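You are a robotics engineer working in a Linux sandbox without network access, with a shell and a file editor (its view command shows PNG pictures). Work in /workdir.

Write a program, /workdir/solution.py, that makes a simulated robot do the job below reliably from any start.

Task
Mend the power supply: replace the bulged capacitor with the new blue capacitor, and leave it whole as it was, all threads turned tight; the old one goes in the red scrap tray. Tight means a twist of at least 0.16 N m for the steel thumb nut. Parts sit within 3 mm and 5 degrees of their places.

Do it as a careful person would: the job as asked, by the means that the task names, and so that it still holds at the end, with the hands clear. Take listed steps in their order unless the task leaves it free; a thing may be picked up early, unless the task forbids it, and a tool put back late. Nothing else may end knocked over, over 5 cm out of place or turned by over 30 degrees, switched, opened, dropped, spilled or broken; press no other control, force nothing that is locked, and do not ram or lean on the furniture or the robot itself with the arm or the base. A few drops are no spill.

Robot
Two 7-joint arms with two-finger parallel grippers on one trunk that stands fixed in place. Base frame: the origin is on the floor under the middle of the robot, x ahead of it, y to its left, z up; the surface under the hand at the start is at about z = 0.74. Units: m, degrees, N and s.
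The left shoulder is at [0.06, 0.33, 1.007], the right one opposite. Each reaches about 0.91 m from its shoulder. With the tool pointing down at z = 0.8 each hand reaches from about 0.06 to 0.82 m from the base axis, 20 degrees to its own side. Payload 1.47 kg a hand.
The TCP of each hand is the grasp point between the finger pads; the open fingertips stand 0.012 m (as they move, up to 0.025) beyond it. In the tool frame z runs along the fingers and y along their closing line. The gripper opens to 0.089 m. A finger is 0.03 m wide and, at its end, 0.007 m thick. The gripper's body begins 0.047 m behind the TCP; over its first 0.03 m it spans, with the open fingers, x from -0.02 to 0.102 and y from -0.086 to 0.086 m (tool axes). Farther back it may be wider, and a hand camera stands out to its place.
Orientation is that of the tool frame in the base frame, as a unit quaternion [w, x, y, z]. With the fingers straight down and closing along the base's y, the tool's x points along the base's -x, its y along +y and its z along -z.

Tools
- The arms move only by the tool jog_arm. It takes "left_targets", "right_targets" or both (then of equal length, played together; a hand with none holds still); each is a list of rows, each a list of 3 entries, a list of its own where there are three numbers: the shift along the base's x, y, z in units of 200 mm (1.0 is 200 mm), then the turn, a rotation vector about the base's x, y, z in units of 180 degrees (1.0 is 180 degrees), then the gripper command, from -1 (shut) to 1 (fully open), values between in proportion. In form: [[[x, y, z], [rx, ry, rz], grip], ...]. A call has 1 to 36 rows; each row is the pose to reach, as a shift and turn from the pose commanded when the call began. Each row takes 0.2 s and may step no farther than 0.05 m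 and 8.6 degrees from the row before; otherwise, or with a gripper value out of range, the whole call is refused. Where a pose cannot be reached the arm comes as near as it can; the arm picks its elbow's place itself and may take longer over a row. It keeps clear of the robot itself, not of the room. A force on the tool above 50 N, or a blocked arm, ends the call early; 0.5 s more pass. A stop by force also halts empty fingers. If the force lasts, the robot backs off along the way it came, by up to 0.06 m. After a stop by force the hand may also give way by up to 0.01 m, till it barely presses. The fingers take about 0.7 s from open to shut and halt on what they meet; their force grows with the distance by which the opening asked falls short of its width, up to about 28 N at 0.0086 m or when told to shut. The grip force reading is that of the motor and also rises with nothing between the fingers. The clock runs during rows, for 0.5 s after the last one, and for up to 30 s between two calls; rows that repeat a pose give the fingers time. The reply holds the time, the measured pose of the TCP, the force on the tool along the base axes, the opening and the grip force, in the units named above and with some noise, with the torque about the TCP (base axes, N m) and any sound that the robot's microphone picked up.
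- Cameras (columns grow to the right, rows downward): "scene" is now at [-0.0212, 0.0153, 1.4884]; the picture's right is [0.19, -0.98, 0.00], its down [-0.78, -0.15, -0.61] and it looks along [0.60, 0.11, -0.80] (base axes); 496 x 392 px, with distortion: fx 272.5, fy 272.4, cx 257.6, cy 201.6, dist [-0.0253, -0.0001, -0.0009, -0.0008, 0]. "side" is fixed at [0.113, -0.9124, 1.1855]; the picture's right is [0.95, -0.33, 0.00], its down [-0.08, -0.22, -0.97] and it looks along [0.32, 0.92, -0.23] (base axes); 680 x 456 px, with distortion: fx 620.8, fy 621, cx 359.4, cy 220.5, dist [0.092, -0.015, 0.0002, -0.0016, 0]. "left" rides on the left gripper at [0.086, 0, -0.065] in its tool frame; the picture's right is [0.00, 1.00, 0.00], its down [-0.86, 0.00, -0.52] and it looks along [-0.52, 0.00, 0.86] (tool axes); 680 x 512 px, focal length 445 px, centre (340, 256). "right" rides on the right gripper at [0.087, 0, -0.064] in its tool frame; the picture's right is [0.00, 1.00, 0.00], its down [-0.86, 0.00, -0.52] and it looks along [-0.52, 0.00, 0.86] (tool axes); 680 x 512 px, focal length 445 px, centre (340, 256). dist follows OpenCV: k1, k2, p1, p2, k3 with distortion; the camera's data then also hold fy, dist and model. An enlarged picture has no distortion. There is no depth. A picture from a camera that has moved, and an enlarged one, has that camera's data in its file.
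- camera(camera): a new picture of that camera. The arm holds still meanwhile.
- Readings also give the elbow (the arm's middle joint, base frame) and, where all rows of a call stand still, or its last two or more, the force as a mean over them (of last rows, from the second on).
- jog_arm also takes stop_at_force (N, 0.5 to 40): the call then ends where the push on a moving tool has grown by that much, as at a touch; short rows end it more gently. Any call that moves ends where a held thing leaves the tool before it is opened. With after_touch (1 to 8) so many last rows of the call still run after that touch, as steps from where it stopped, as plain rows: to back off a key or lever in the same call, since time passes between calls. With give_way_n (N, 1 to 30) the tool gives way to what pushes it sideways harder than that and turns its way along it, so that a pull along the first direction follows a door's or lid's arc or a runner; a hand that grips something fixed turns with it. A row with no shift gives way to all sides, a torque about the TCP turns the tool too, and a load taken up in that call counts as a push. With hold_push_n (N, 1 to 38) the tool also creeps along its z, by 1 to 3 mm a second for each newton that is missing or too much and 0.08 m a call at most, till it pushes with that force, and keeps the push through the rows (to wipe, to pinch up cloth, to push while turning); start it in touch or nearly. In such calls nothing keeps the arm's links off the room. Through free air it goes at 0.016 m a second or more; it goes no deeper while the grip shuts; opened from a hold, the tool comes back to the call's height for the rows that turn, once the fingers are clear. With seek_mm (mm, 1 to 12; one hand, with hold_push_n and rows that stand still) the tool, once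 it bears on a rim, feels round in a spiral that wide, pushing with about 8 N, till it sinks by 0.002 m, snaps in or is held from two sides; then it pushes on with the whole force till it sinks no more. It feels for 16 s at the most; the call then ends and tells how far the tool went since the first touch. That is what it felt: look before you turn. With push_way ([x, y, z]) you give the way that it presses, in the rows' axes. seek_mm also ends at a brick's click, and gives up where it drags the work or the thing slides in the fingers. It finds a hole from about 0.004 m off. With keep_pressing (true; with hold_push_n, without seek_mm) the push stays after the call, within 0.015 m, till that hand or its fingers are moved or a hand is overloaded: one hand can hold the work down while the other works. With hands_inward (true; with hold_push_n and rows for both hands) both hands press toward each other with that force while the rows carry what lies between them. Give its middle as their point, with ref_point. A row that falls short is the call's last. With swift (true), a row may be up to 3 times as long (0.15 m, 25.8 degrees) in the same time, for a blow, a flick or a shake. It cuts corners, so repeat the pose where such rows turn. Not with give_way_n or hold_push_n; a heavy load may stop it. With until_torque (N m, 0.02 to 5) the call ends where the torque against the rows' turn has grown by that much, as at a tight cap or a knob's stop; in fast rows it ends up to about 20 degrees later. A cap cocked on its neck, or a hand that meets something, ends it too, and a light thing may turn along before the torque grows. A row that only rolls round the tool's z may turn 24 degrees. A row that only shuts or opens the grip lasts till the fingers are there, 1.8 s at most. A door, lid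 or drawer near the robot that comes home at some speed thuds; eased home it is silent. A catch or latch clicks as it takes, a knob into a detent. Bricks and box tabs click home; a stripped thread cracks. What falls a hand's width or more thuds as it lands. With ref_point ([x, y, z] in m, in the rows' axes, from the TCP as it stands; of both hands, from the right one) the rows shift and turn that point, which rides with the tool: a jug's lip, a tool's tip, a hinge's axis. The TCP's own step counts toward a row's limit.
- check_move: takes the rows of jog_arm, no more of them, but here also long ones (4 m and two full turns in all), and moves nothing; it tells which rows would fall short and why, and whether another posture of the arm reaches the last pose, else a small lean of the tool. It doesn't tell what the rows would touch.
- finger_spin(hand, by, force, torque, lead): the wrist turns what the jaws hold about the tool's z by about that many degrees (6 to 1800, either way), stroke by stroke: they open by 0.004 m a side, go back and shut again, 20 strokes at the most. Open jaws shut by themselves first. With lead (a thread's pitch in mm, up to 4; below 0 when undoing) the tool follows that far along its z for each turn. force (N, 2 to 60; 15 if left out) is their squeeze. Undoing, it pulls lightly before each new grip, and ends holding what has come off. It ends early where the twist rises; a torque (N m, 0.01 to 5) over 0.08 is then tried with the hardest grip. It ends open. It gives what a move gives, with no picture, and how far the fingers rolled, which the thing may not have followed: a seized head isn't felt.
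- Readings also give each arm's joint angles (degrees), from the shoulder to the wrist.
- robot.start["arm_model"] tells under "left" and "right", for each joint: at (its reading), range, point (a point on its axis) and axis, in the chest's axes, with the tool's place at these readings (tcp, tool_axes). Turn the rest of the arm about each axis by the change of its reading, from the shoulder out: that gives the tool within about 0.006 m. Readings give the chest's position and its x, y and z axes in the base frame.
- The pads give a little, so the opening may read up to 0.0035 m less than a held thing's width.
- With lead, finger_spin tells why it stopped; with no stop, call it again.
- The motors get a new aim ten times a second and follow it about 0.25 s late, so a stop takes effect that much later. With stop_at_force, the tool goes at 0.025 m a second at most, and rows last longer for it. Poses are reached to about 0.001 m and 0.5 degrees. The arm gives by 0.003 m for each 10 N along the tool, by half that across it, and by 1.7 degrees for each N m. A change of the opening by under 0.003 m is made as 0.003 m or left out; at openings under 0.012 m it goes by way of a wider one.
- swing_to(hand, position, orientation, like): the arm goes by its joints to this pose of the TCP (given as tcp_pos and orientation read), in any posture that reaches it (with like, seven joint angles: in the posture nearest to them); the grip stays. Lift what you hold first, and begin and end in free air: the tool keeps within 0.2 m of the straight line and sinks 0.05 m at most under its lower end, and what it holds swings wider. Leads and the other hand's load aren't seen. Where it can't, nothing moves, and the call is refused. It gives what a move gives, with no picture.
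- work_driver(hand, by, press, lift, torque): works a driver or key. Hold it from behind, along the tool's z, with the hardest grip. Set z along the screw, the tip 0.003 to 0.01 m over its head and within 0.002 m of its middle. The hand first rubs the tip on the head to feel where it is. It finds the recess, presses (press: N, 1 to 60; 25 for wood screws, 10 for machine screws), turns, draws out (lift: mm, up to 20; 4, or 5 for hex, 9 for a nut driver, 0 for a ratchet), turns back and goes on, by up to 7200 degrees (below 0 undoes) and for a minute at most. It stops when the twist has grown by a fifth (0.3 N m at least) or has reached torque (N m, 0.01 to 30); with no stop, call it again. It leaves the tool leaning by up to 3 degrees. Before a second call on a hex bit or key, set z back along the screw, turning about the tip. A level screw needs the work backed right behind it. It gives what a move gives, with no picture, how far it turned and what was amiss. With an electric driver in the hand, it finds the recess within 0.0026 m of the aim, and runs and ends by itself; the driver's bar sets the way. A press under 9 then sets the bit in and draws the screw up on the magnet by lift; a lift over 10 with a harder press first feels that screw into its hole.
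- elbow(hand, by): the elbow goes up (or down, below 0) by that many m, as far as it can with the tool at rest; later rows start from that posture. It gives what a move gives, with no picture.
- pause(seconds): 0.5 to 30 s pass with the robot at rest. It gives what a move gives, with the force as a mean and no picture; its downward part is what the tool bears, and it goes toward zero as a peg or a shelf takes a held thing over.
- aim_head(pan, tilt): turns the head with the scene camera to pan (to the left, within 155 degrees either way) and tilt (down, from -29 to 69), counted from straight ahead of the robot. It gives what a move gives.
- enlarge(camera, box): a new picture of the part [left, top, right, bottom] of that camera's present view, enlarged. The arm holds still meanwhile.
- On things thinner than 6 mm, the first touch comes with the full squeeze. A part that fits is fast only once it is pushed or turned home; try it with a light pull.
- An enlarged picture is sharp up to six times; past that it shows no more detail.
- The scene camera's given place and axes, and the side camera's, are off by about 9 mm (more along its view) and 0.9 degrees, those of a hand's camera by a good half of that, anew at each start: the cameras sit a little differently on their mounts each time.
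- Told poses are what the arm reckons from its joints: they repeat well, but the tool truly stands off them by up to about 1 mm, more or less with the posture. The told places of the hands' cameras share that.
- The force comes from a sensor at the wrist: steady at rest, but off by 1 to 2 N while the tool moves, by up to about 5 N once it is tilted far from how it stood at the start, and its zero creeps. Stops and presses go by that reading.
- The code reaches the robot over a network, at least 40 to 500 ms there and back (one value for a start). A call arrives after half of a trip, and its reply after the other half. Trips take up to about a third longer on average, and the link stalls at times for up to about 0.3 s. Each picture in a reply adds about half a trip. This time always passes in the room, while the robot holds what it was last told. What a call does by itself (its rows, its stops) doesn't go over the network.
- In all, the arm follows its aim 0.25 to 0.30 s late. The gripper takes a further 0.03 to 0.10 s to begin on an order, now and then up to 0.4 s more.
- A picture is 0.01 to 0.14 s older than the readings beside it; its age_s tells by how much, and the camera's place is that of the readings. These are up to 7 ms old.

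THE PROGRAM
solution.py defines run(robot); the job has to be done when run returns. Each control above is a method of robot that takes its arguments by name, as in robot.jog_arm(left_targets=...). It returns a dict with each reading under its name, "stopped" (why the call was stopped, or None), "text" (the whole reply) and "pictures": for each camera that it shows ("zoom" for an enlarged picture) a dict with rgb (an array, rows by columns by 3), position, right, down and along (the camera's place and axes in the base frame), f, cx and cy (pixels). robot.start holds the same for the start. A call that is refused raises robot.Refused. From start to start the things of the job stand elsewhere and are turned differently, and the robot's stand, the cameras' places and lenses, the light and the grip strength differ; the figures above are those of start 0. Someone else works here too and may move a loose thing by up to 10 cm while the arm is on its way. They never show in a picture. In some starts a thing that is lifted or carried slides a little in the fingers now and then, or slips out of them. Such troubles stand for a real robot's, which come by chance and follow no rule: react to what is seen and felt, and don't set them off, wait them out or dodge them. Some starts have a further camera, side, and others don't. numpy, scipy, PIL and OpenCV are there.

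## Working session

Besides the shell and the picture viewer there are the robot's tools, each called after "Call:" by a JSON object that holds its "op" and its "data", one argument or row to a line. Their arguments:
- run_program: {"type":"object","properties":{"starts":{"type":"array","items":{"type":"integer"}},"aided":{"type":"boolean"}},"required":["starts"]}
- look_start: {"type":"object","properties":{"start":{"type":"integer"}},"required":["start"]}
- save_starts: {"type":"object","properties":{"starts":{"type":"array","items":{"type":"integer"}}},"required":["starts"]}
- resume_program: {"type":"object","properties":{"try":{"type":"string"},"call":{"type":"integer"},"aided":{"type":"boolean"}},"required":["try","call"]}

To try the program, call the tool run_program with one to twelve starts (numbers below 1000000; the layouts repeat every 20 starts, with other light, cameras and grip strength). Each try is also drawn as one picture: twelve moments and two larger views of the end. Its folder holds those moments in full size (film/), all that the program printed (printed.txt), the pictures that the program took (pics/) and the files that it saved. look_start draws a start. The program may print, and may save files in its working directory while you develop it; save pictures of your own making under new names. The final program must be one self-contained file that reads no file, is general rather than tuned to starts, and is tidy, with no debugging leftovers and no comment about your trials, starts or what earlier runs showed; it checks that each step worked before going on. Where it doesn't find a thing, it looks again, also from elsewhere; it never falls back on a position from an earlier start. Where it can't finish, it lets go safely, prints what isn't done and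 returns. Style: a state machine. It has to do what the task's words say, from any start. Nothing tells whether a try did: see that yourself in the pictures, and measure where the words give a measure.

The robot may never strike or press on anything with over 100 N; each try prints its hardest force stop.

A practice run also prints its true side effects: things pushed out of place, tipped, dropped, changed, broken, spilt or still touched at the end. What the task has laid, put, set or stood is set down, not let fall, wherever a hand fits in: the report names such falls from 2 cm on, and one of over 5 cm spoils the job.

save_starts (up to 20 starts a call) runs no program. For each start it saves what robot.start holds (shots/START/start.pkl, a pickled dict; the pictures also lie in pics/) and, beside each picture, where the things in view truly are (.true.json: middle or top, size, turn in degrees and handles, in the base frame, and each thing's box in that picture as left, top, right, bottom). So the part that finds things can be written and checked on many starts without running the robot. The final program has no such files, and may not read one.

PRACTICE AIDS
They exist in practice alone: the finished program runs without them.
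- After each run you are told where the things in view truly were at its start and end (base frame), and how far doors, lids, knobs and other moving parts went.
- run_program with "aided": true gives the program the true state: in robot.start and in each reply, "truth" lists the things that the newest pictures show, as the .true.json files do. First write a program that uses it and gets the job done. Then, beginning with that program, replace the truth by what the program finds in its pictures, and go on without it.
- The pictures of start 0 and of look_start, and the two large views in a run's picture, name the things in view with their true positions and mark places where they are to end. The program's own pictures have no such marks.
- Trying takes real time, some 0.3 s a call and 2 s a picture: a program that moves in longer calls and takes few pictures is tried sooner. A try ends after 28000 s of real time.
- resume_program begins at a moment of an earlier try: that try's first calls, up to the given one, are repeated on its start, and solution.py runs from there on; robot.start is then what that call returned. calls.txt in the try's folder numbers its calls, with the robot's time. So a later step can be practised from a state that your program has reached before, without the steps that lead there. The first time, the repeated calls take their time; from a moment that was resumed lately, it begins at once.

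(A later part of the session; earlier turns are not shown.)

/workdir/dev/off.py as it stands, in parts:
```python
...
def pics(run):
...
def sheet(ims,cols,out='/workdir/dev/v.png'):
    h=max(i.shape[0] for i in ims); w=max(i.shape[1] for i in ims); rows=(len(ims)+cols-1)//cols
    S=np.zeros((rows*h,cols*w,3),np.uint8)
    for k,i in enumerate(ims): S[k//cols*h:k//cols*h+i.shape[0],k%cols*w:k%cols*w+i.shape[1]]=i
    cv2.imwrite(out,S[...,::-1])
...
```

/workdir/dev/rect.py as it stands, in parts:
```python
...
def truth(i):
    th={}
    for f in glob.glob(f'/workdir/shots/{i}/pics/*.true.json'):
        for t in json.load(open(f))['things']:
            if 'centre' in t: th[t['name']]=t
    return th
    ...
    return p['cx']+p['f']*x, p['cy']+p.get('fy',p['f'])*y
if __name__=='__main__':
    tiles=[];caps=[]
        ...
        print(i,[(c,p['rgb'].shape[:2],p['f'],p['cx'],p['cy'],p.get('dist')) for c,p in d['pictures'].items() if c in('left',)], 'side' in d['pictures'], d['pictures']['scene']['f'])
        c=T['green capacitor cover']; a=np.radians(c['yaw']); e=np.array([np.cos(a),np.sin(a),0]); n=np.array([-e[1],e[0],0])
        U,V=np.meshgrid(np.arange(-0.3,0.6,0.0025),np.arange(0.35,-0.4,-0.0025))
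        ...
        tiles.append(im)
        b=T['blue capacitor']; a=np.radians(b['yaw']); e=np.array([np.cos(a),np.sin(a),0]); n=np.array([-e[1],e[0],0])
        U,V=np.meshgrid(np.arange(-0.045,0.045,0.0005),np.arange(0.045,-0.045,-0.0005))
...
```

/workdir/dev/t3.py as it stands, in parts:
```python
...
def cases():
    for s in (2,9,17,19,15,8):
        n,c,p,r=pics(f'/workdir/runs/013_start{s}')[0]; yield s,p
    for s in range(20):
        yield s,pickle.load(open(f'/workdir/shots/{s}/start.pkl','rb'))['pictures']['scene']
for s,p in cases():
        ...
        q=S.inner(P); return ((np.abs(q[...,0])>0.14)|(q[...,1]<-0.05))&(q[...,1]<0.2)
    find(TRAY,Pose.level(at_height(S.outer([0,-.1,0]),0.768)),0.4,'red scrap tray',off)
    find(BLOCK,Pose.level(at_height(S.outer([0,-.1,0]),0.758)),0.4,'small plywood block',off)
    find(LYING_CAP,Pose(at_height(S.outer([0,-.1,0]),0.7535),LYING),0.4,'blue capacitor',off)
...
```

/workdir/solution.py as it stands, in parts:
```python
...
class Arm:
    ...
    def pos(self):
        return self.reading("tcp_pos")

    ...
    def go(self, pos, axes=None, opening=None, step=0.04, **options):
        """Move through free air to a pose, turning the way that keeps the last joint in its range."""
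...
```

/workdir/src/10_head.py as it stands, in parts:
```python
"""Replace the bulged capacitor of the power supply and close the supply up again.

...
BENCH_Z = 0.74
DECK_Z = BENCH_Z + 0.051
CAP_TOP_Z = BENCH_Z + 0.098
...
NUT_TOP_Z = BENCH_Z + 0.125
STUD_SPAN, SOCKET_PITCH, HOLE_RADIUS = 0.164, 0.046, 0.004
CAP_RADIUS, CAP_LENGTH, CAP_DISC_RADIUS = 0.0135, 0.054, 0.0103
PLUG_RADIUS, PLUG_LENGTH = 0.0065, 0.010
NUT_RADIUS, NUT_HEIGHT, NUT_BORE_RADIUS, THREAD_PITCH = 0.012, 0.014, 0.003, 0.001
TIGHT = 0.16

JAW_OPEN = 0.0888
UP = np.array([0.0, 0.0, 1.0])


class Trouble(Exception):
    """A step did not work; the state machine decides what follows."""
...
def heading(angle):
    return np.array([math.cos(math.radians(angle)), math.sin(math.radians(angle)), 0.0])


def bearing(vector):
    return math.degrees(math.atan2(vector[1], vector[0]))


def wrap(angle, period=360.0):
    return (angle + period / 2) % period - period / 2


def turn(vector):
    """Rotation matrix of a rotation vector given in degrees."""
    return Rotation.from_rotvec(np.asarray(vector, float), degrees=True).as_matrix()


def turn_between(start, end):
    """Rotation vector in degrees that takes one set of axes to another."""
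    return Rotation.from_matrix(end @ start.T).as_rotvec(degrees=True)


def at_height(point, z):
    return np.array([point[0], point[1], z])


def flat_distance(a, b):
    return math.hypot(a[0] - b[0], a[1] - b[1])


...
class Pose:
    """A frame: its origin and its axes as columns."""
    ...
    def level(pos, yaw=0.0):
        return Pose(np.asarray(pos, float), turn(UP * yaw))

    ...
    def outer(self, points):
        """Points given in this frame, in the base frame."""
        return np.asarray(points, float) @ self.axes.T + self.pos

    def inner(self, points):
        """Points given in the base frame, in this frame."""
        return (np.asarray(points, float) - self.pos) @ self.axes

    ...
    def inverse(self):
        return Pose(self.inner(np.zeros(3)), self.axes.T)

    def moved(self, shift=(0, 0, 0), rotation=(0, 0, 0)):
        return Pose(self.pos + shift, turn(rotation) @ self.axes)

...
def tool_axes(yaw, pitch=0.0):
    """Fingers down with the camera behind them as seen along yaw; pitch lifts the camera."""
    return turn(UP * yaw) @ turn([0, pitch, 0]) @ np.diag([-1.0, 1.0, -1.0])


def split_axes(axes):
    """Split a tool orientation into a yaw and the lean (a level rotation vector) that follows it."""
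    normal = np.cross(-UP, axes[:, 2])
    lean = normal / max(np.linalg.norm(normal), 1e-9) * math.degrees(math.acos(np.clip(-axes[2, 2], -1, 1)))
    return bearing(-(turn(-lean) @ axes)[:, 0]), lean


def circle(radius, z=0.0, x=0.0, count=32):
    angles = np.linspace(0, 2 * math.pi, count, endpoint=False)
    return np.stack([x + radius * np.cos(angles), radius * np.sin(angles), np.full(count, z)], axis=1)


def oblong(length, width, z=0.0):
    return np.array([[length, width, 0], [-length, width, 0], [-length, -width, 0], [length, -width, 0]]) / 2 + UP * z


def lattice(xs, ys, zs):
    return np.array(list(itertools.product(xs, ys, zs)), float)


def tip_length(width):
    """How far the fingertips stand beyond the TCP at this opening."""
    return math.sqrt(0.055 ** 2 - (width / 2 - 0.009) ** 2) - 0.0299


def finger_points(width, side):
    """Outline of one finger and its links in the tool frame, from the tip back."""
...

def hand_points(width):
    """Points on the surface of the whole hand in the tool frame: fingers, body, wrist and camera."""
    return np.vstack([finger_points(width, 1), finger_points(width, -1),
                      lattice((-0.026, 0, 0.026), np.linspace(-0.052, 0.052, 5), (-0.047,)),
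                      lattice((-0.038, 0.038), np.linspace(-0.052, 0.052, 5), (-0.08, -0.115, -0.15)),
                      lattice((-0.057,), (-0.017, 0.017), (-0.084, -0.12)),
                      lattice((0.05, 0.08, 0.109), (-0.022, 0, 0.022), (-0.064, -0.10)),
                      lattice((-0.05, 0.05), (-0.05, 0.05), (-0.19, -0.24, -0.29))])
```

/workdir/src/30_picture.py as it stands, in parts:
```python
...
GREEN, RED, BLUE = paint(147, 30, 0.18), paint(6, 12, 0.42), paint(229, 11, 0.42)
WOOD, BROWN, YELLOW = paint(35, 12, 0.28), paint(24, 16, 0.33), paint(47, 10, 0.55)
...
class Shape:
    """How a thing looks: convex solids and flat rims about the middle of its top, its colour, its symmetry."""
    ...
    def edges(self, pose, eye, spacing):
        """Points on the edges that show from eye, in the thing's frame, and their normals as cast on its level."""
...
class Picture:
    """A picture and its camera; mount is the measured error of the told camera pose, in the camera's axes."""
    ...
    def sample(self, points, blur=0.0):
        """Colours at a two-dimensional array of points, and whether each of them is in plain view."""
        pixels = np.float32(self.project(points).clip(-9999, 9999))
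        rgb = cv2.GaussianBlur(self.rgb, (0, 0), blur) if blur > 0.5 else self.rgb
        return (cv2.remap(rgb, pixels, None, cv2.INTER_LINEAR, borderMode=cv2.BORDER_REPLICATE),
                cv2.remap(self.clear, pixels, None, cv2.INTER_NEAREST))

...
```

View /workdir/dev/v.png

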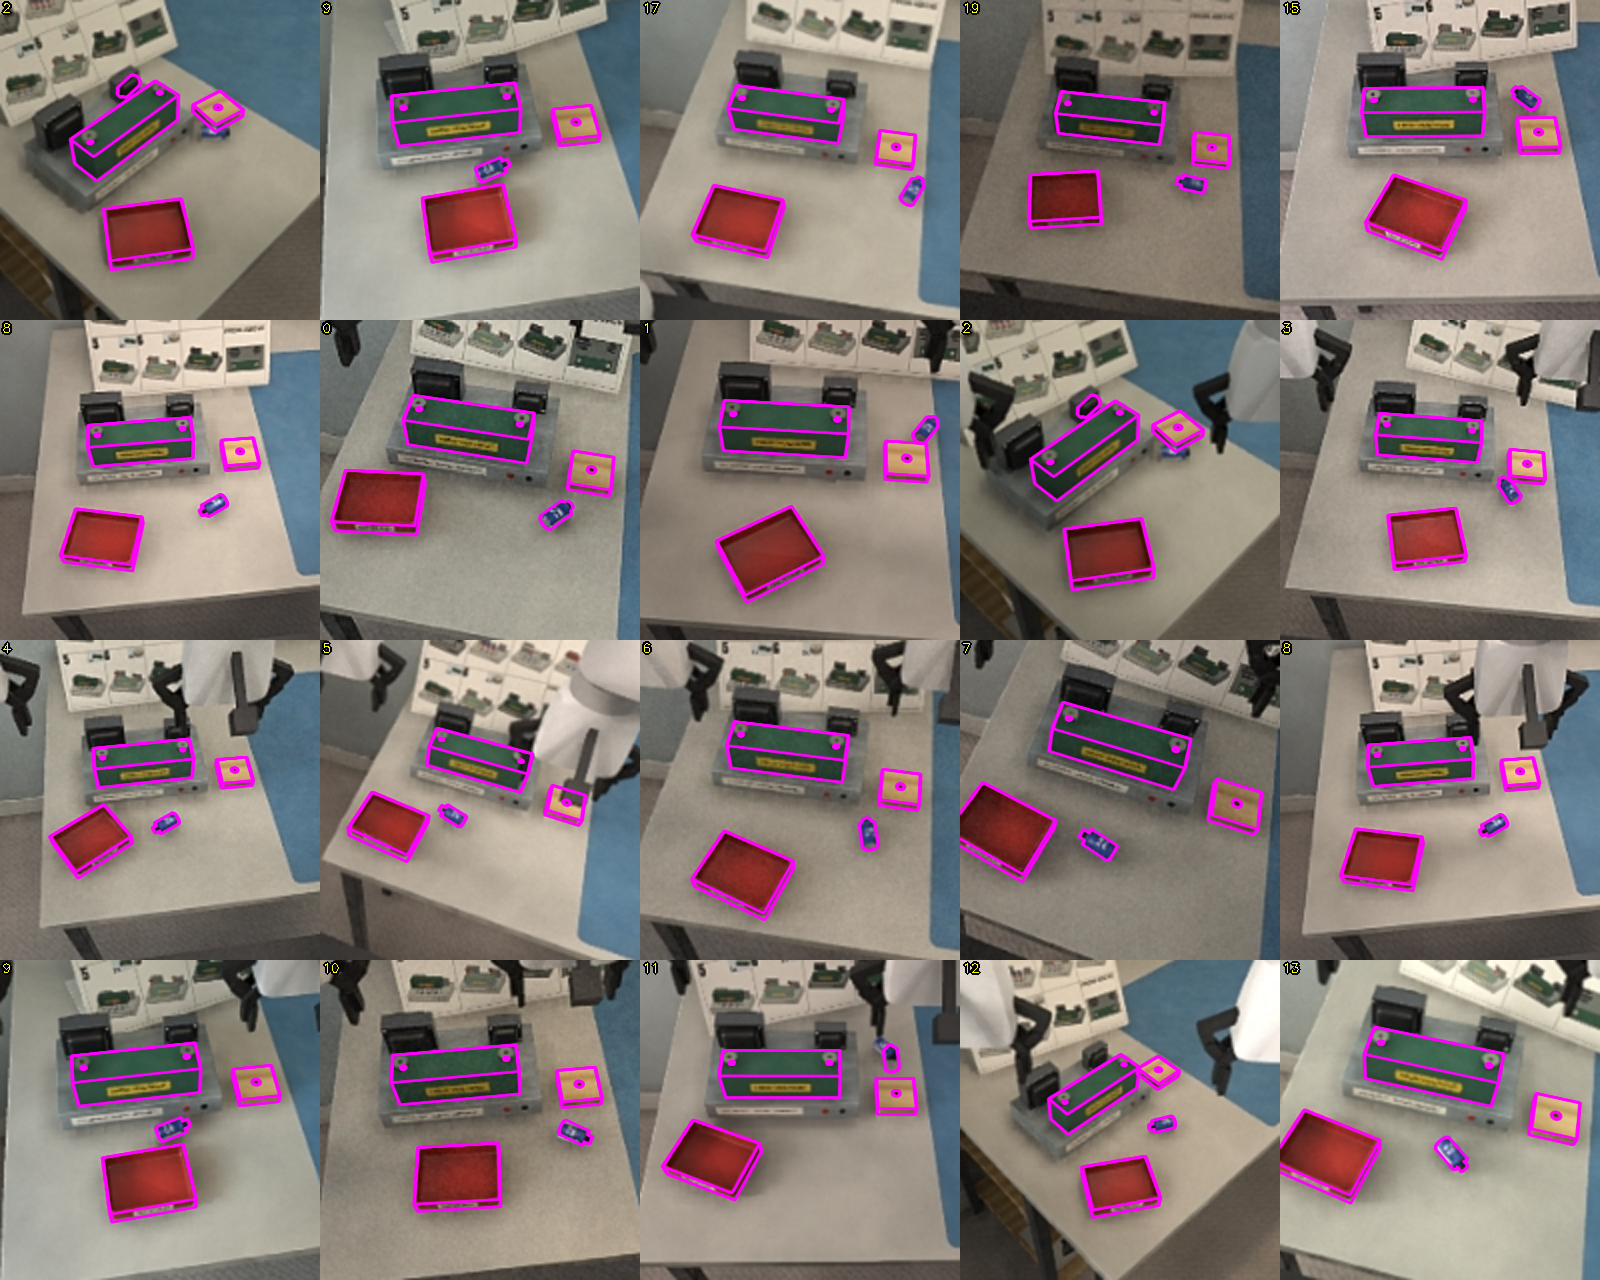

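```bash
cd /workdir
cat > src/20_arm.py <<'EOF'


# ---------------------------------------------------------------- the robot

class Link:
    """Passes calls to the robot and keeps its latest readings."""

    def __init__(self, robot):
        self.robot = robot
        self.readings = robot.start

    def call(self, name, **arguments):
        try:
            reply = getattr(self.robot, name)(**arguments)
        except self.robot.Refused as refusal:
            raise Trouble(f"{name} was refused: {refusal}") from refusal
        if "left_tcp_pos" in reply:
            self.readings = reply
        return reply


class Arm:
    STRETCH, WRIST_OFFSET, WRIST_TO_TCP = 0.649, 0.076, 0.247

    def __init__(self, link, side):
        self.link, self.side = link, side
        self.sign = 1 if side == "left" else -1
        start = link.robot.start
        self.shoulder = np.array(start["chest position"]) + start["arm_model"][side]["point"][0]
        self.opening = JAW_OPEN
        self.load_width = None
        self.mount = np.zeros(6)
        self.supply = None

    def reading(self, name):
        return np.array(self.link.readings[f"{self.side}_{name}"], float)

    @property
    def pose(self):
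        return Pose(self.reading("tcp_pos"), Rotation.from_quat(np.roll(self.reading("orientation"), -1)).as_matrix())

    @property
    def width(self):
        return float(self.reading("gripper_width"))

    @property
    def loaded(self):
        return self.load_width is not None and self.width > self.load_width - 0.007

    @property
    def rest_pose(self):
        place = self.shoulder + [0.27, 0.11 * self.sign, 0.07]
        return Pose(place, tool_axes(self.easy_yaw(place)))

    def easy_yaw(self, point):
        """The yaw that leaves the last joint in the middle of its range over this point."""
        return bearing(point - self.shoulder) + 180

    def wrist_angle(self, pose):
        """About how far the last joint stands from its middle in this pose (counter-clockwise from above)."""
        return wrap(split_axes(pose.axes)[0] - self.easy_yaw(pose.outer([0, 0, -self.WRIST_TO_TCP])))

    def spare_reach(self, pose):
        """How much farther the arm could stretch in this pose."""
        inward, along = self.shoulder - pose.outer([0, 0, -self.WRIST_TO_TCP]), pose.axes[:, 2]
        across = at_height(inward, 0.0) - along * (at_height(inward, 0.0) @ along)
        return self.STRETCH - np.linalg.norm(inward - self.WRIST_OFFSET * across / np.linalg.norm(across))

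    def strain(self, pose, lift=0.0):
        """How awkward a pose is, also when raised by lift; infinite where the arm should not go."""
        spare = min(self.spare_reach(pose), self.spare_reach(pose.moved(UP * lift)))
        wrist, middle = abs(self.wrist_angle(pose)), pose.outer([0, 0, -self.WRIST_TO_TCP])
        if (spare < 0.01 or wrist > 150 or flat_distance(middle, self.shoulder) < 0.24 or middle[0] < 0.22
                or middle[1] * self.sign < -0.25):
            return math.inf
        return max(0.0, 0.08 - spare) * 15 + max(0.0, wrist - 100) / 60

    def drawn_in(self, pose):
        """The pose, moved toward the shoulder as far as it takes to reach it."""
        for _ in range(3):
            pose = pose.moved(heading(self.easy_yaw(pose.pos)) * max(0.0, 0.015 - self.spare_reach(pose)))
        return pose

    def route(self, start, end, step=0.04, swing=8.0):
        """Poses from start to end, turning the way that keeps the last joint in its range."""
        (yaw0, lean0), (yaw1, lean1) = split_axes(start.axes), split_axes(end.axes)
        joint = self.sign * self.reading("joint angles")[6]
        wanted = self.wrist_angle(end) - joint + wrap(self.easy_yaw(end.pos) - self.easy_yaw(start.pos))
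        spin = wanted + wrap(yaw1 - yaw0 - wanted)
        count = math.ceil(max(np.linalg.norm(end.pos - start.pos) / step, 1e-6,
                              math.hypot(spin, 1.3 * np.linalg.norm(lean1 - lean0)) / swing))
        return [Pose(start.pos + (end.pos - start.pos) * t, turn(lean0 + (lean1 - lean0) * t) @ tool_axes(yaw0 + spin * t))
                for t in np.linspace(0, 1, count + 1)]

    def follow(self, path, **options):
        """Run through poses, the first of which stands for the present aim. Tells whether a stop ended it."""
        grip = float(np.clip(2 * self.opening / JAW_OPEN - 1, -1, 1))
        for first in range(0, len(path) - 1, 36):
            origin, rows, last = path[first], [], np.zeros(3)
            for pose in path[first + 1:first + 37]:
                rotation = turn_between(origin.axes, pose.axes)
                if np.linalg.norm(rotation - last) > 180:
                    rotation *= 1 - 360 / np.linalg.norm(rotation)
                rows.append([((pose.pos - origin.pos) / 0.2).tolist(), (rotation / 180).tolist(), grip])
                last = rotation
            stopped = self.link.call("jog_arm", **{f"{self.side}_targets": rows}, **options)["stopped"]
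            if self.load_width is not None and not self.loaded:
                raise Trouble(f"the load left the {self.side} hand")
            if stopped and not {"stop_at_force", "until_torque", "seek_mm"} & set(options):
                raise Trouble(f"the {self.side} arm was stopped: {stopped}")
            if stopped:
                return True
        return False

    def shift(self, vector, step=0.04):
        pose = self.pose
        count = max(1, math.ceil(np.linalg.norm(vector) / step))
        self.follow([pose.moved(np.asarray(vector) * t) for t in np.linspace(0, 1, count + 1)])

    def feel(self, z, gentle=0.008, force=3.0):
        """Go straight down or up to a height, the last stretch slowly. Tells whether the tool met something."""
        for _ in range(2):
            pose = self.pose
            length = abs(z - pose.pos[2])
            quick = max(length - gentle, 0.0)
            marks = [*np.linspace(0, quick, math.ceil(quick / 0.02) + 1),
                     *np.linspace(quick, length, math.ceil((length - quick) / 0.0012) + 2)[1:]]
            way = UP * math.copysign(1, z - pose.pos[2])
            if not self.follow([pose.moved(way * mark) for mark in marks], stop_at_force=force):
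                return False
            if abs(z - self.pose.pos[2]) < gentle:
                break
        return True

    def settle(self, pose, within=0.0003):
        """Reach a pose nearby, in free air, as exactly as the arm can."""
        for _ in range(4):
            now = self.pose
            if np.linalg.norm(now.pos - pose.pos) < within and np.linalg.norm(turn_between(now.axes, pose.axes)) < 700 * within:
                break
            self.follow(self.route(now, pose, step=0.02))

    def jaws(self, opening):
        self.opening, self.load_width = opening, None
        self.follow([self.pose] * 2)

    def squeeze(self, width):
        """Shut the jaws on a thing of this width."""
        self.jaws(0.0)
        if not -0.005 < self.width - width < 0.003:
            raise Trouble(f"the {self.side} jaws stand at {self.width * 1000:.0f} mm, not at {width * 1000:.0f}")
        self.load_width = width

    def look(self):
        data = self.link.call("camera", camera=self.side)["pictures"][self.side]
        return Picture(data, self.mount, [self.pose.outer(finger_points(self.width, side)) for side in (1, -1)])
EOF
cat > src/35_shapes.py <<'EOF'


def slab(length, width, height, colour=None, holes=(), period=180):
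    top = oblong(length, width)
    return Shape([np.vstack([top, top - UP * height])], [top, *holes], colour, period)


def can(colour, rims=(), period=0):
    body = [circle(CAP_DISC_RADIUS + 0.0015), circle(CAP_RADIUS, -0.002), circle(CAP_RADIUS, PLUG_LENGTH - CAP_LENGTH)]
    plug = [circle(PLUG_RADIUS, PLUG_LENGTH - CAP_LENGTH), circle(PLUG_RADIUS, -CAP_LENGTH)]
    return Shape([np.vstack(body), np.vstack(plug)], list(rims), colour, period)


STUD_HOLES = [circle(HOLE_RADIUS, x=side * STUD_SPAN / 2, count=24) for side in (-1, 1)]
COVER = slab(0.2, 0.056, 0.06, GREEN, STUD_HOLES)
STRIP = slab(0.19, 0.047, 0.004, RED, STUD_HOLES)
BAR = slab(0.184, 0.028, 0.006, None, STUD_HOLES)
TRAY = slab(0.13, 0.1, 0.028, RED)
BLOCK = slab(0.07, 0.07, 0.018, WOOD, [circle(0.007)], period=90)
NUT = Shape([np.vstack([circle(NUT_RADIUS), circle(NUT_RADIUS, -NUT_HEIGHT)])],
            [circle(NUT_RADIUS), circle(NUT_BORE_RADIUS)])
NEW_CAP, LYING_NEW_CAP = can(BLUE, [circle(CAP_DISC_RADIUS)]), can(BLUE, period=360)
OLD_CAP, LYING_OLD_CAP = can(BROWN), can(BROWN, period=360)
LYING = turn([90, 0, 0])
EOF
sed -i 's/NUT_RADIUS, NUT_HEIGHT, NUT_BORE_RADIUS, THREAD_PITCH = 0.012,/NUT_RADIUS, NUT_HEIGHT, NUT_BORE_RADIUS, THREAD_PITCH = 0.01185,/' src/10_head.py
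cat > src/45_find.py <<'EOF'


def bench_edge(picture, supply, outward, across):
    """How far the bench goes on from the supply's middle: the first step in colour that runs right across."""
    distances = np.arange(0.16, 0.6, 0.003)
    rgb, clear = picture.sample(at_height(supply.pos, BENCH_Z) + distances[:, None, None] * outward
                                + np.linspace(*across, 40)[:, None] * np.cross(UP, outward))
    steps = np.linalg.norm(np.log(rgb[4:] + 8) - np.log(rgb[:-4] + 8), axis=2) + (1 - clear[4:])
    crossing = np.quantile(steps, 0.35, axis=1)
    first = int(np.argmax(crossing > min(0.2, crossing.max() / 2)))
    return distances[2 + first + int(crossing[first:first + 5].argmax())]


def stripe_pose(picture, cap, find_stripe):
    """Turn an upright capacitor's pose so that x points at its stripe, which lies between two arms of the cross."""
    angles = np.arange(0, 360, 0.5)
    rays = np.array([heading(angle) for angle in angles])[:, None]
    rgb, _ = picture.sample(cap.outer(rays * np.linspace(0.002, 0.006, 12)[:, None]))
    ring = rgb.mean(axis=(1, 2))
    darkness = ndimage.gaussian_filter1d(ndimage.median_filter(ring, 61, mode="wrap") - ring, 3, mode="wrap")
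    cross = darkness.reshape(4, -1).mean(axis=0)
    if cross.max() < 4:
        raise Trouble("the cross on the capacitor does not show")
    stripe = 0.0
    if find_stripe:
        rgb, clear = picture.sample(cap.outer(rays * np.linspace(0.0112, 0.0126, 4)[:, None] - UP * 0.0007))
        pale = ndimage.uniform_filter1d(((rgb[..., 0] / (rgb[..., 2] + 5)) * clear).mean(axis=1), 80, mode="wrap")
        if pale.max() < np.median(pale) + 0.15:
            raise Trouble("the capacitor's stripe does not show")
        stripe = angles[pale.argmax()]
    return cap @ Pose.level(np.zeros(3), stripe + wrap(angles[cross.argmax()] + 45 - stripe, 90))
EOF
cat > src/50_parts.py <<'EOF'


# ---------------------------------------------------------------- the parts and the room for them

@dataclass(frozen=True)
class Grip:
    """A way to take a part: the tool's yaw against the part's, its pitch, its slide toward the camera's side."""
    yaw: float
    pitch: float = 0.0
    slide: float = 0.0
    play: float = 0.007


@dataclass(eq=False)
class Part:
    """A thing of the job. Its frame lies in the middle of its top; home is its pose in the supply's frame."""
    name: str
    shape: Shape
    depth: float = 0.0
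    home: Pose = None
    pose: Pose = None
    fitted: bool = False
    lying_shape: Shape = None
    arm: Arm = None
    pitch: float = 0.0
    twist: float = 0.0

    @property
    def corners(self):
        points = np.vstack(self.shape.solids)
        return points.min(axis=0), points.max(axis=0)

    @property
    def height(self):
        return -self.corners[0][2]

    @property
    def points(self):
        low, high = self.corners
        return lattice(*(np.linspace(a, b, 2 + int((b - a) / step)) for a, b, step in zip(low, high, (0.025, 0.03, 0.04))))

    def box(self, pose):
        low, high = self.corners
        return Pose(pose.outer((low + high) / 2), pose.axes), (high - low) / 2

    def resting(self, place, yaw=0.0, lying=False, floor=BENCH_Z):
        """Its pose when it rests on a level."""
        if lying:
            return Pose(at_height(place, floor + CAP_RADIUS), turn(UP * yaw) @ LYING)
        return Pose.level(at_height(place, floor + self.height), yaw)

    def width(self, pose, grip):
        if is_lying(pose) and grip.yaw % 180 == 0:
            return CAP_LENGTH
        return 2 * self.corners[1][1]

    def tool_pose(self, pose, grip):
        """The tool's pose for a grip: its axis runs through the part, its fingers end at the part's depth."""
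        width, axes = self.width(pose, grip), tool_axes(pose.yaw + grip.yaw, grip.pitch)
        if is_lying(pose):
            point = pose.outer([0, 0, -(CAP_LENGTH if width == CAP_LENGTH else CAP_LENGTH - PLUG_LENGTH) / 2])
            below = CAP_RADIUS - 0.0006
        else:
            point, below = pose.pos - UP * self.depth / 2, self.depth / 2
        slant = math.radians(abs(grip.pitch))
        beyond = tip_length(width) - (below - 0.015 * math.sin(slant)) / math.cos(slant)
        return Pose(point - axes[:, 2] * beyond - heading(pose.yaw + grip.yaw) * grip.slide, axes)


def is_lying(pose):
    return pose.axes[2, 2] < 0.5


class Clutter:
    """Boxes to keep clear of, each a frame in its middle and its half sizes."""

    def __init__(self, boxes):
        self.boxes = boxes

    def gaps(self, points):
        """The distance from each point to the nearest box; below zero inside one."""
        least = np.inf
        for frame, half in self.boxes:
            outside = np.abs(frame.inner(points)) - half
            least = np.minimum(least, np.linalg.norm(np.maximum(outside, 0), axis=-1) + np.minimum(outside.max(axis=-1), 0))
        return least

    def gap(self, points):
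        return float(self.gaps(points).min())


class Bench:
    """What is known of the bench: the supply's frame (x along its studs, y to its back), the parts, the edges."""
    SUPPLY_BOXES = (((-0.135, -0.041, 0), (0.135, 0.13, DECK_Z)),
                    ((-0.13, 0.04, 0), (0.13, 0.13, BENCH_Z + 0.12)),
                    ((-0.1, -0.028, 0), (0.1, 0.028, NUT_TOP_Z)))
    BEHIND_SUPPLY = (((-0.25, 0.17, 0), (0.3, 0.5, BENCH_Z + 0.1)), ((-0.25, 0.21, 0), (0.3, 0.5, BENCH_Z + 0.27)))

    def __init__(self, arms):
        self.arms = arms
        self.supply = self.front = self.left = None
        self.nuts = [Part(f"{side} thumb nut", NUT, 0.012, Pose.level([sign * STUD_SPAN / 2, 0, NUT_TOP_Z]), fitted=True)
                     for side, sign in (("left", -1), ("right", 1))]
        self.plates = [Part(name, shape, depth, Pose.level([0, 0, CAP_TOP_Z + rise]), fitted=True)
                       for name, shape, depth, rise in (("cover", COVER, 0.022, 0.013), ("insulating strip", STRIP, 0.0036, 0.01),
                                                        ("clamp bar", BAR, 0.0055, 0.006))]
        self.old = Part("bulged capacitor", OLD_CAP, 0.025, fitted=True, lying_shape=LYING_OLD_CAP)
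        self.new = Part("new capacitor", NEW_CAP, 0.025, Pose.level([0, 0, CAP_TOP_Z], -90), lying_shape=LYING_NEW_CAP)
        self.tray, self.block = Part("scrap tray", TRAY), Part("block", BLOCK)
        self.parts = [*self.nuts, *self.plates, self.old, self.new, self.tray, self.block]

    def clutter(self, *ignored, booked=()):
        fixed = [(self.supply @ Pose.level(np.add(low, high) / 2), np.subtract(high, low) / 2)
                 for low, high in self.SUPPLY_BOXES + self.BEHIND_SUPPLY]
        loose = [part.box(part.pose) for part in self.parts if part.pose and not part.fitted and part not in ignored]
        return Clutter(fixed + loose + list(booked))

    def home(self, part, arm=None):
        return (arm or part.arm).supply @ part.home

    # ---- grips

    def sweep(self, nut):
        """Half of the angle through which one stroke turns the nut."""
        return 55 if nut.pitch else 130

    def home_strain(self, part, grip):
        """How awkward it is for the part's arm to work on it in the supply with this grip."""
        home = self.home(part)
        if part.shape is NUT:
            middle = part.arm.easy_yaw(home.pos)
            return max(part.arm.strain(part.tool_pose(Pose.level(home.pos, middle + side * self.sweep(part)), Grip(0, part.pitch)), 0.03)
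                       for side in (-1, 1))
        return part.arm.strain(part.tool_pose(home, grip), 0.035 + part.height)

    def home_grips(self, part):
        """The grips that suit the part's place in the supply, each with its cost."""
        if part.shape is NUT:
            strain = self.home_strain(part, None)
            return [(strain, Grip(yaw, part.pitch)) for yaw in range(0, 360, 20)]
        if part.lying_shape:
            grips = [(abs(skew) / 20, Grip(yaw + skew, part.pitch)) for yaw in (90, -90) for skew in (0, 12, -12, 24, -24)]
        else:
            grips = [(0.0, Grip(yaw, slide=0.008)) for yaw in (0, 180)]
        return [(cost + self.home_strain(part, grip), grip) for cost, grip in grips]

    def assign(self, part):
        """Choose the arm that works on the part in the supply, and how far its hand has to lean to get there."""
        options = []
        for part.arm, part.pitch in itertools.product(self.arms, (0,) if part in self.plates else (0, 14, 20, 26)):
            cost = min(cost for cost, _ in self.home_grips(part)) + part.pitch / 12
            options.append((cost + 0.2 * flat_distance(self.home(part).pos, part.arm.shoulder), part.arm, part.pitch))
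        cost, part.arm, part.pitch = min(options, key=lambda option: option[0])
        if cost == math.inf:
            raise Trouble(f"the place of the {part.name} is out of reach")

    def useful_grips(self, part, pose):
        """The arms and grips with which the part's next step can be done straight away, each with its cost."""
        if is_lying(pose):
            return [(0.0, arm, Grip(-90, 45)) for arm in self.arms]
        if part is self.old:
            return self.any_grips(part, pose)
        return [(cost, part.arm, grip) for cost, grip in self.home_grips(part) if cost < math.inf]

    def any_grips(self, part, pose):
        """The arms and grips that will do to move the part to a better place, each with its cost."""
        if part in self.plates:
            grips = itertools.product((0, 180), (0,), (0, 0.03, -0.03))
        elif is_lying(pose):
            grips = itertools.product((0, 90, 180, -90), (0, 20, -20), (0, 0.007, -0.007))
        else:
            grips = itertools.product(range(0, 360, 20), (0, 20), (0,))
        return [(abs(pitch) / 40 + abs(slide) * 20 + (play < 0.005) / 2, arm, Grip(yaw, pitch, slide, play))
                for (yaw, pitch, slide), play, arm in itertools.product(grips, (0.007, 0.0035), self.arms)]

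    def hand_gap(self, clutter, tool, opening):
        points = tool.outer(hand_points(opening))
        return min(clutter.gap(points), points[len(points) - BODY_POINTS:, 2].min() - BENCH_Z)

    def best_grip(self, part, pose, options, clutter, least_gap=0.004):
        """The cheapest of the options that the arm can reach with room for the hand, as (arm, grip), or None."""
        best = math.inf, None
        for cost, arm, grip in options:
            tool = part.tool_pose(pose, grip)
            cost += arm.strain(tool, HOVER) + 0.3 * flat_distance(tool.pos, arm.shoulder)
            if cost < best[0]:
                gap = self.hand_gap(clutter, tool, part.width(pose, grip) + 2 * grip.play)
                cost += max(0.0, 0.014 - gap) * 200
                if gap >= least_gap and cost < best[0]:
                    best = cost, (arm, grip)
        return best[1]

    # ---- places to put things

    def free_spot(self, part, arm, hold, lying=False, booked=()):
        """A pose on the bench where this arm can set the part down and its next step can take it up again.

        hold is the tool's pose in the part's frame.
        """
        clutter = self.clutter(part, booked=booked)
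        places = self.supply.outer(lattice(np.arange(-self.left, 0.6, 0.0125), np.arange(-self.front, 0.16, 0.0125), (0,)))
        takers = [arm] if lying or part.arm is None else [arm, part.arm]
        stretch = np.max([np.linalg.norm((places - taker.shoulder)[:, :2], axis=1) for taker in takers], axis=0)
        places, stretch = places[stretch < 0.72], stretch[stretch < 0.72]
        outline = part.points[part.points[:, 2] < part.corners[0][2] + 1e-6] if not lying else part.points
        room = 0.06 if part.lying_shape else 0.03
        options = []
        for yaw in self.supply.yaw + np.arange(0, 360, 15):
            points = places[:, None] + part.resting(np.zeros(3), yaw, lying).outer(outline)
            rim = (self.supply.inner(points)[..., :2] + [self.left, self.front]).min(axis=(1, 2)) - 0.005
            gaps = np.minimum(clutter.gaps(points).min(axis=1), rim)
            costs = (1.5 * np.maximum(room - gaps, 0) / room + 2 * np.linalg.norm(places - self.supply.pos, axis=1)
                     + 4 * np.maximum(stretch - 0.58, 0))
            options += [(cost, place, yaw) for cost, place in zip(costs[gaps > 0.007], places[gaps > 0.007])]
        best = math.inf, None
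        for cost, place, yaw in sorted(options, key=lambda option: option[0]):
            if cost >= best[0] - 0.1:
                break
            spot = part.resting(place, yaw, lying)
            tool = spot @ hold
            cost += arm.strain(tool, HOVER)
            if cost >= best[0] - 0.1:
                continue
            gap = self.hand_gap(clutter, tool, min(2 * part.corners[1][1] + 0.016, JAW_OPEN) if not lying else 0.068)
            cost += max(0.0, 0.016 - gap) * 100
            if gap > 0.005 and cost < best[0] - 0.1 and self.best_grip(part, spot, self.useful_grips(part, spot), clutter, 0.007):
                best = cost, spot
        return best[1]

    def bookings(self, part):
        """Boxes that keep room on the bench for the plates that have yet to come off."""
        booked = []
        for plate in self.plates:
            if plate is part and not self.new.fitted and not booked:
                continue
            if plate.fitted and not self.new.fitted:
                grip = min(self.home_grips(plate), key=lambda option: option[0])[1]
                home = self.home(plate)
                spot = self.free_spot(plate, plate.arm, home.inverse() @ plate.tool_pose(home, grip), booked=booked)
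                booked += [plate.box(spot)] if spot else []
        return booked
EOF
python3 - <<'EOF'
s=open('/workdir/src/10_head.py').read()
s=s.replace('''def hand_points(width):
    """Points on the surface of the whole hand in the tool frame: fingers, body, wrist and camera."""
    return np.vstack([finger_points(width, 1), finger_points(width, -1),
                      lattice((-0.026, 0, 0.026), np.linspace(-0.052, 0.052, 5), (-0.047,)),
                      lattice((-0.038, 0.038), np.linspace(-0.052, 0.052, 5), (-0.08, -0.115, -0.15)),
                      lattice((-0.057,), (-0.017, 0.017), (-0.084, -0.12)),
                      lattice((0.05, 0.08, 0.109), (-0.022, 0, 0.022), (-0.064, -0.10)),
                      lattice((-0.05, 0.05), (-0.05, 0.05), (-0.19, -0.24, -0.29))])
''','''HAND_BODY = np.vstack([lattice((-0.026, 0, 0.026), np.linspace(-0.052, 0.052, 5), (-0.047,)),
                       lattice((-0.038, 0.038), np.linspace(-0.052, 0.052, 5), (-0.08, -0.115, -0.15)),
                       lattice((-0.057,), (-0.017, 0.017), (-0.084, -0.12)),
                       lattice((0.05, 0.08, 0.109), (-0.022, 0, 0.022), (-0.064, -0.10)),
                       lattice((-0.05, 0.05), (-0.05, 0.05), (-0.19, -0.24, -0.29))])


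def hand_points(width):
    """Points on the surface of the whole hand in the tool frame: fingers, body, camera and wrist."""
    return np.vstack([finger_points(width, 1), finger_points(width, -1), HAND_BODY])
''').replace("JAW_OPEN = 0.0888\n","JAW_OPEN = 0.0888\nHOVER = 0.065\n")
open('/workdir/src/10_head.py','w').write(s)
s=open('/workdir/src/50_parts.py').read()
s=s.replace('''        points = tool.outer(hand_points(opening))
        return min(clutter.gap(points), points[len(points) - BODY_POINTS:, 2].min() - BENCH_Z)
''','''        return min(clutter.gap(tool.outer(hand_points(opening))), tool.outer(HAND_BODY)[:, 2].min() - BENCH_Z)
''').replace('''    def bookings(self, part):
''','''    def bookings(self):
''').replace('''            if plate is part and not self.new.fitted and not booked:
                continue
''','')
open('/workdir/src/50_parts.py','w').write(s)
EOF
cat > dev/t4.py <<'EOF'
# offline planning on all layouts from truth
from off import *
from rect import truth
class R: pass
def world(s):
    r=R(); r.start=pickle.load(open(f'/workdir/shots/{s}/start.pkl','rb')); L=Link(r); arms=[Arm(L,'left'),Arm(L,'right')]
    B=Bench(arms); T=truth(s); c=T['green capacitor cover']
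    B.supply=Pose.level(at_height(c['centre'],0),c['yaw']); B.front,B.left=0.303,0.233
    for a in arms: a.supply=B.supply
    B.tray.pose=B.tray.resting(T['red scrap tray']['centre'],T['red scrap tray']['yaw'])
    b=T.get('small plywood block') or {2:{'centre':[0.777,-0.131,0],'yaw':-59},12:{'centre':B.supply.outer([.205,.005,0]),'yaw':-45}}[s]
    B.block.pose=B.block.resting(b['centre'],b['yaw'])
    k=T['blue capacitor']; B.new.pose=B.new.resting(np.array(k['centre'])-0.027*heading(k['yaw']),k['yaw']-90,True)
    return B
def plot(B,hands,text):
    im=np.full((330,430,3),90,np.uint8)
    def px(P): q=B.supply.inner(P); return np.int32(np.stack([(q[...,0]+.27)*550,(.24-q[...,1])*550],-1))
    cv2.rectangle(im,tuple(px(B.supply.outer([-B.left,-B.front,0])).tolist()),(430,0),(200,200,190),-1)
    for f,h in B.clutter().boxes:
        P=f.outer(lattice((-1,1),(-1,1),(-1,1))*h); cv2.polylines(im,[cv2.convexHull(px(P))],True,(0,0,0),1)
    for pts,col in hands:
        for p in px(pts): cv2.circle(im,tuple(p.tolist()),1,col,-1)
    cv2.putText(im,text,(2,12),0,0.42,(255,255,0),1); return im
if __name__=='__main__':
  ims=[]
  for s in ([int(a) for a in sys.argv[1:]] or range(20)):
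    B=world(s); t0=time.time(); hands=[]; txt=f'{s}:'
    for p in B.nuts+B.plates+[B.new]: B.assign(p)
    txt+=' '.join(f'{p.arm.side[0]}{p.pitch or ""}' for p in B.nuts+B.plates+[B.new])
    cap=B.new; log=''
    for it in range(3):
        if not is_lying(cap.pose): break
        g=B.best_grip(cap,cap.pose,B.useful_grips(cap,cap.pose),B.clutter(cap)); ly=g is None
        if ly: g=B.best_grip(cap,cap.pose,B.any_grips(cap,cap.pose),B.clutter(cap),-0.01)
        if g is None: log+=' NOGRIP'; break
        tool=cap.tool_pose(cap.pose,g[1]); op=cap.width(cap.pose,g[1])+2*g[1].play; hold=cap.pose.inverse()@tool
        log+=f' [{g[0].side} {g[1].yaw} {g[1].pitch} {g[1].slide} {g[1].play} gap {B.hand_gap(B.clutter(cap),tool,op)*1000:.0f}]'
        hands.append((tool.outer(hand_points(op))[:-12],(255,0,0)))
        spot=B.free_spot(cap,g[0],hold,ly,() if ly else B.bookings())
        if spot is None and not ly: log+=' (unbooked)'; spot=B.free_spot(cap,g[0],hold,ly)
        if spot is None: log+=' NOSPOT'; break
        cap.pose=spot; hands.append(((spot@hold).outer(hand_points(op))[:-12],(0,0,255)))
    for p in B.nuts+B.plates:
        grip=min(B.home_grips(p),key=lambda o:o[0])[1]; home=B.home(p); hold=home.inverse()@p.tool_pose(home,grip); p.fitted=False
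        spot=B.free_spot(p,p.arm,hold,booked=B.bookings() if p in B.nuts else ())
        if spot is None: log+=' NOSPOT '+p.name; continue
        p.pose=spot; hands.append(((spot@hold).outer(hand_points(p.width(spot,grip)+.014))[:66],(0,130,0)))
    g=B.best_grip(cap,cap.pose,B.useful_grips(cap,cap.pose),B.clutter(cap))
    print(txt,log,'capgrip',g and g[1].yaw,round(time.time()-t0,1),flush=True)
    ims.append(plot(B,hands,txt))
  sheet(ims,4)
EOF
cd dev && time python3 t4.py 0 2 9 12 11 1 3 15
```

```text
0:l l l l l l  [left -90 45 0.0 0.007 gap 25] capgrip -90 12.8
2:l r14 l l l l  [right 90 20 -0.007 0.0035 gap 11] [left -90 45 0.0 0.007 gap 13] NOSPOT insulating strip capgrip -90 6.0
9:l r r r r r  [left 180 -20 0 0.007 gap 2] [left -90 45 0.0 0.007 gap 20] capgrip 114 16.0
12:l r14 l l l l  [right -90 45 0.0 0.007 gap 44] NOSPOT clamp bar capgrip -102 5.7
11:l r l l l l  [right 90 20 0 0.007 gap 16] [left -90 45 0.0 0.007 gap 10] capgrip -90 11.6
1:l r l l l l  [right -90 45 0.0 0.007 gap 6] capgrip -66 9.9
3:l r l l l l  [right -90 45 0.0 0.007 gap 11] capgrip 90 9.5
15:l r l l l l  [right -90 45 0.0 0.007 gap 8] capgrip -90 8.5
real	1m20.908s
user	1m19.540s
sys	0m0.962s
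```

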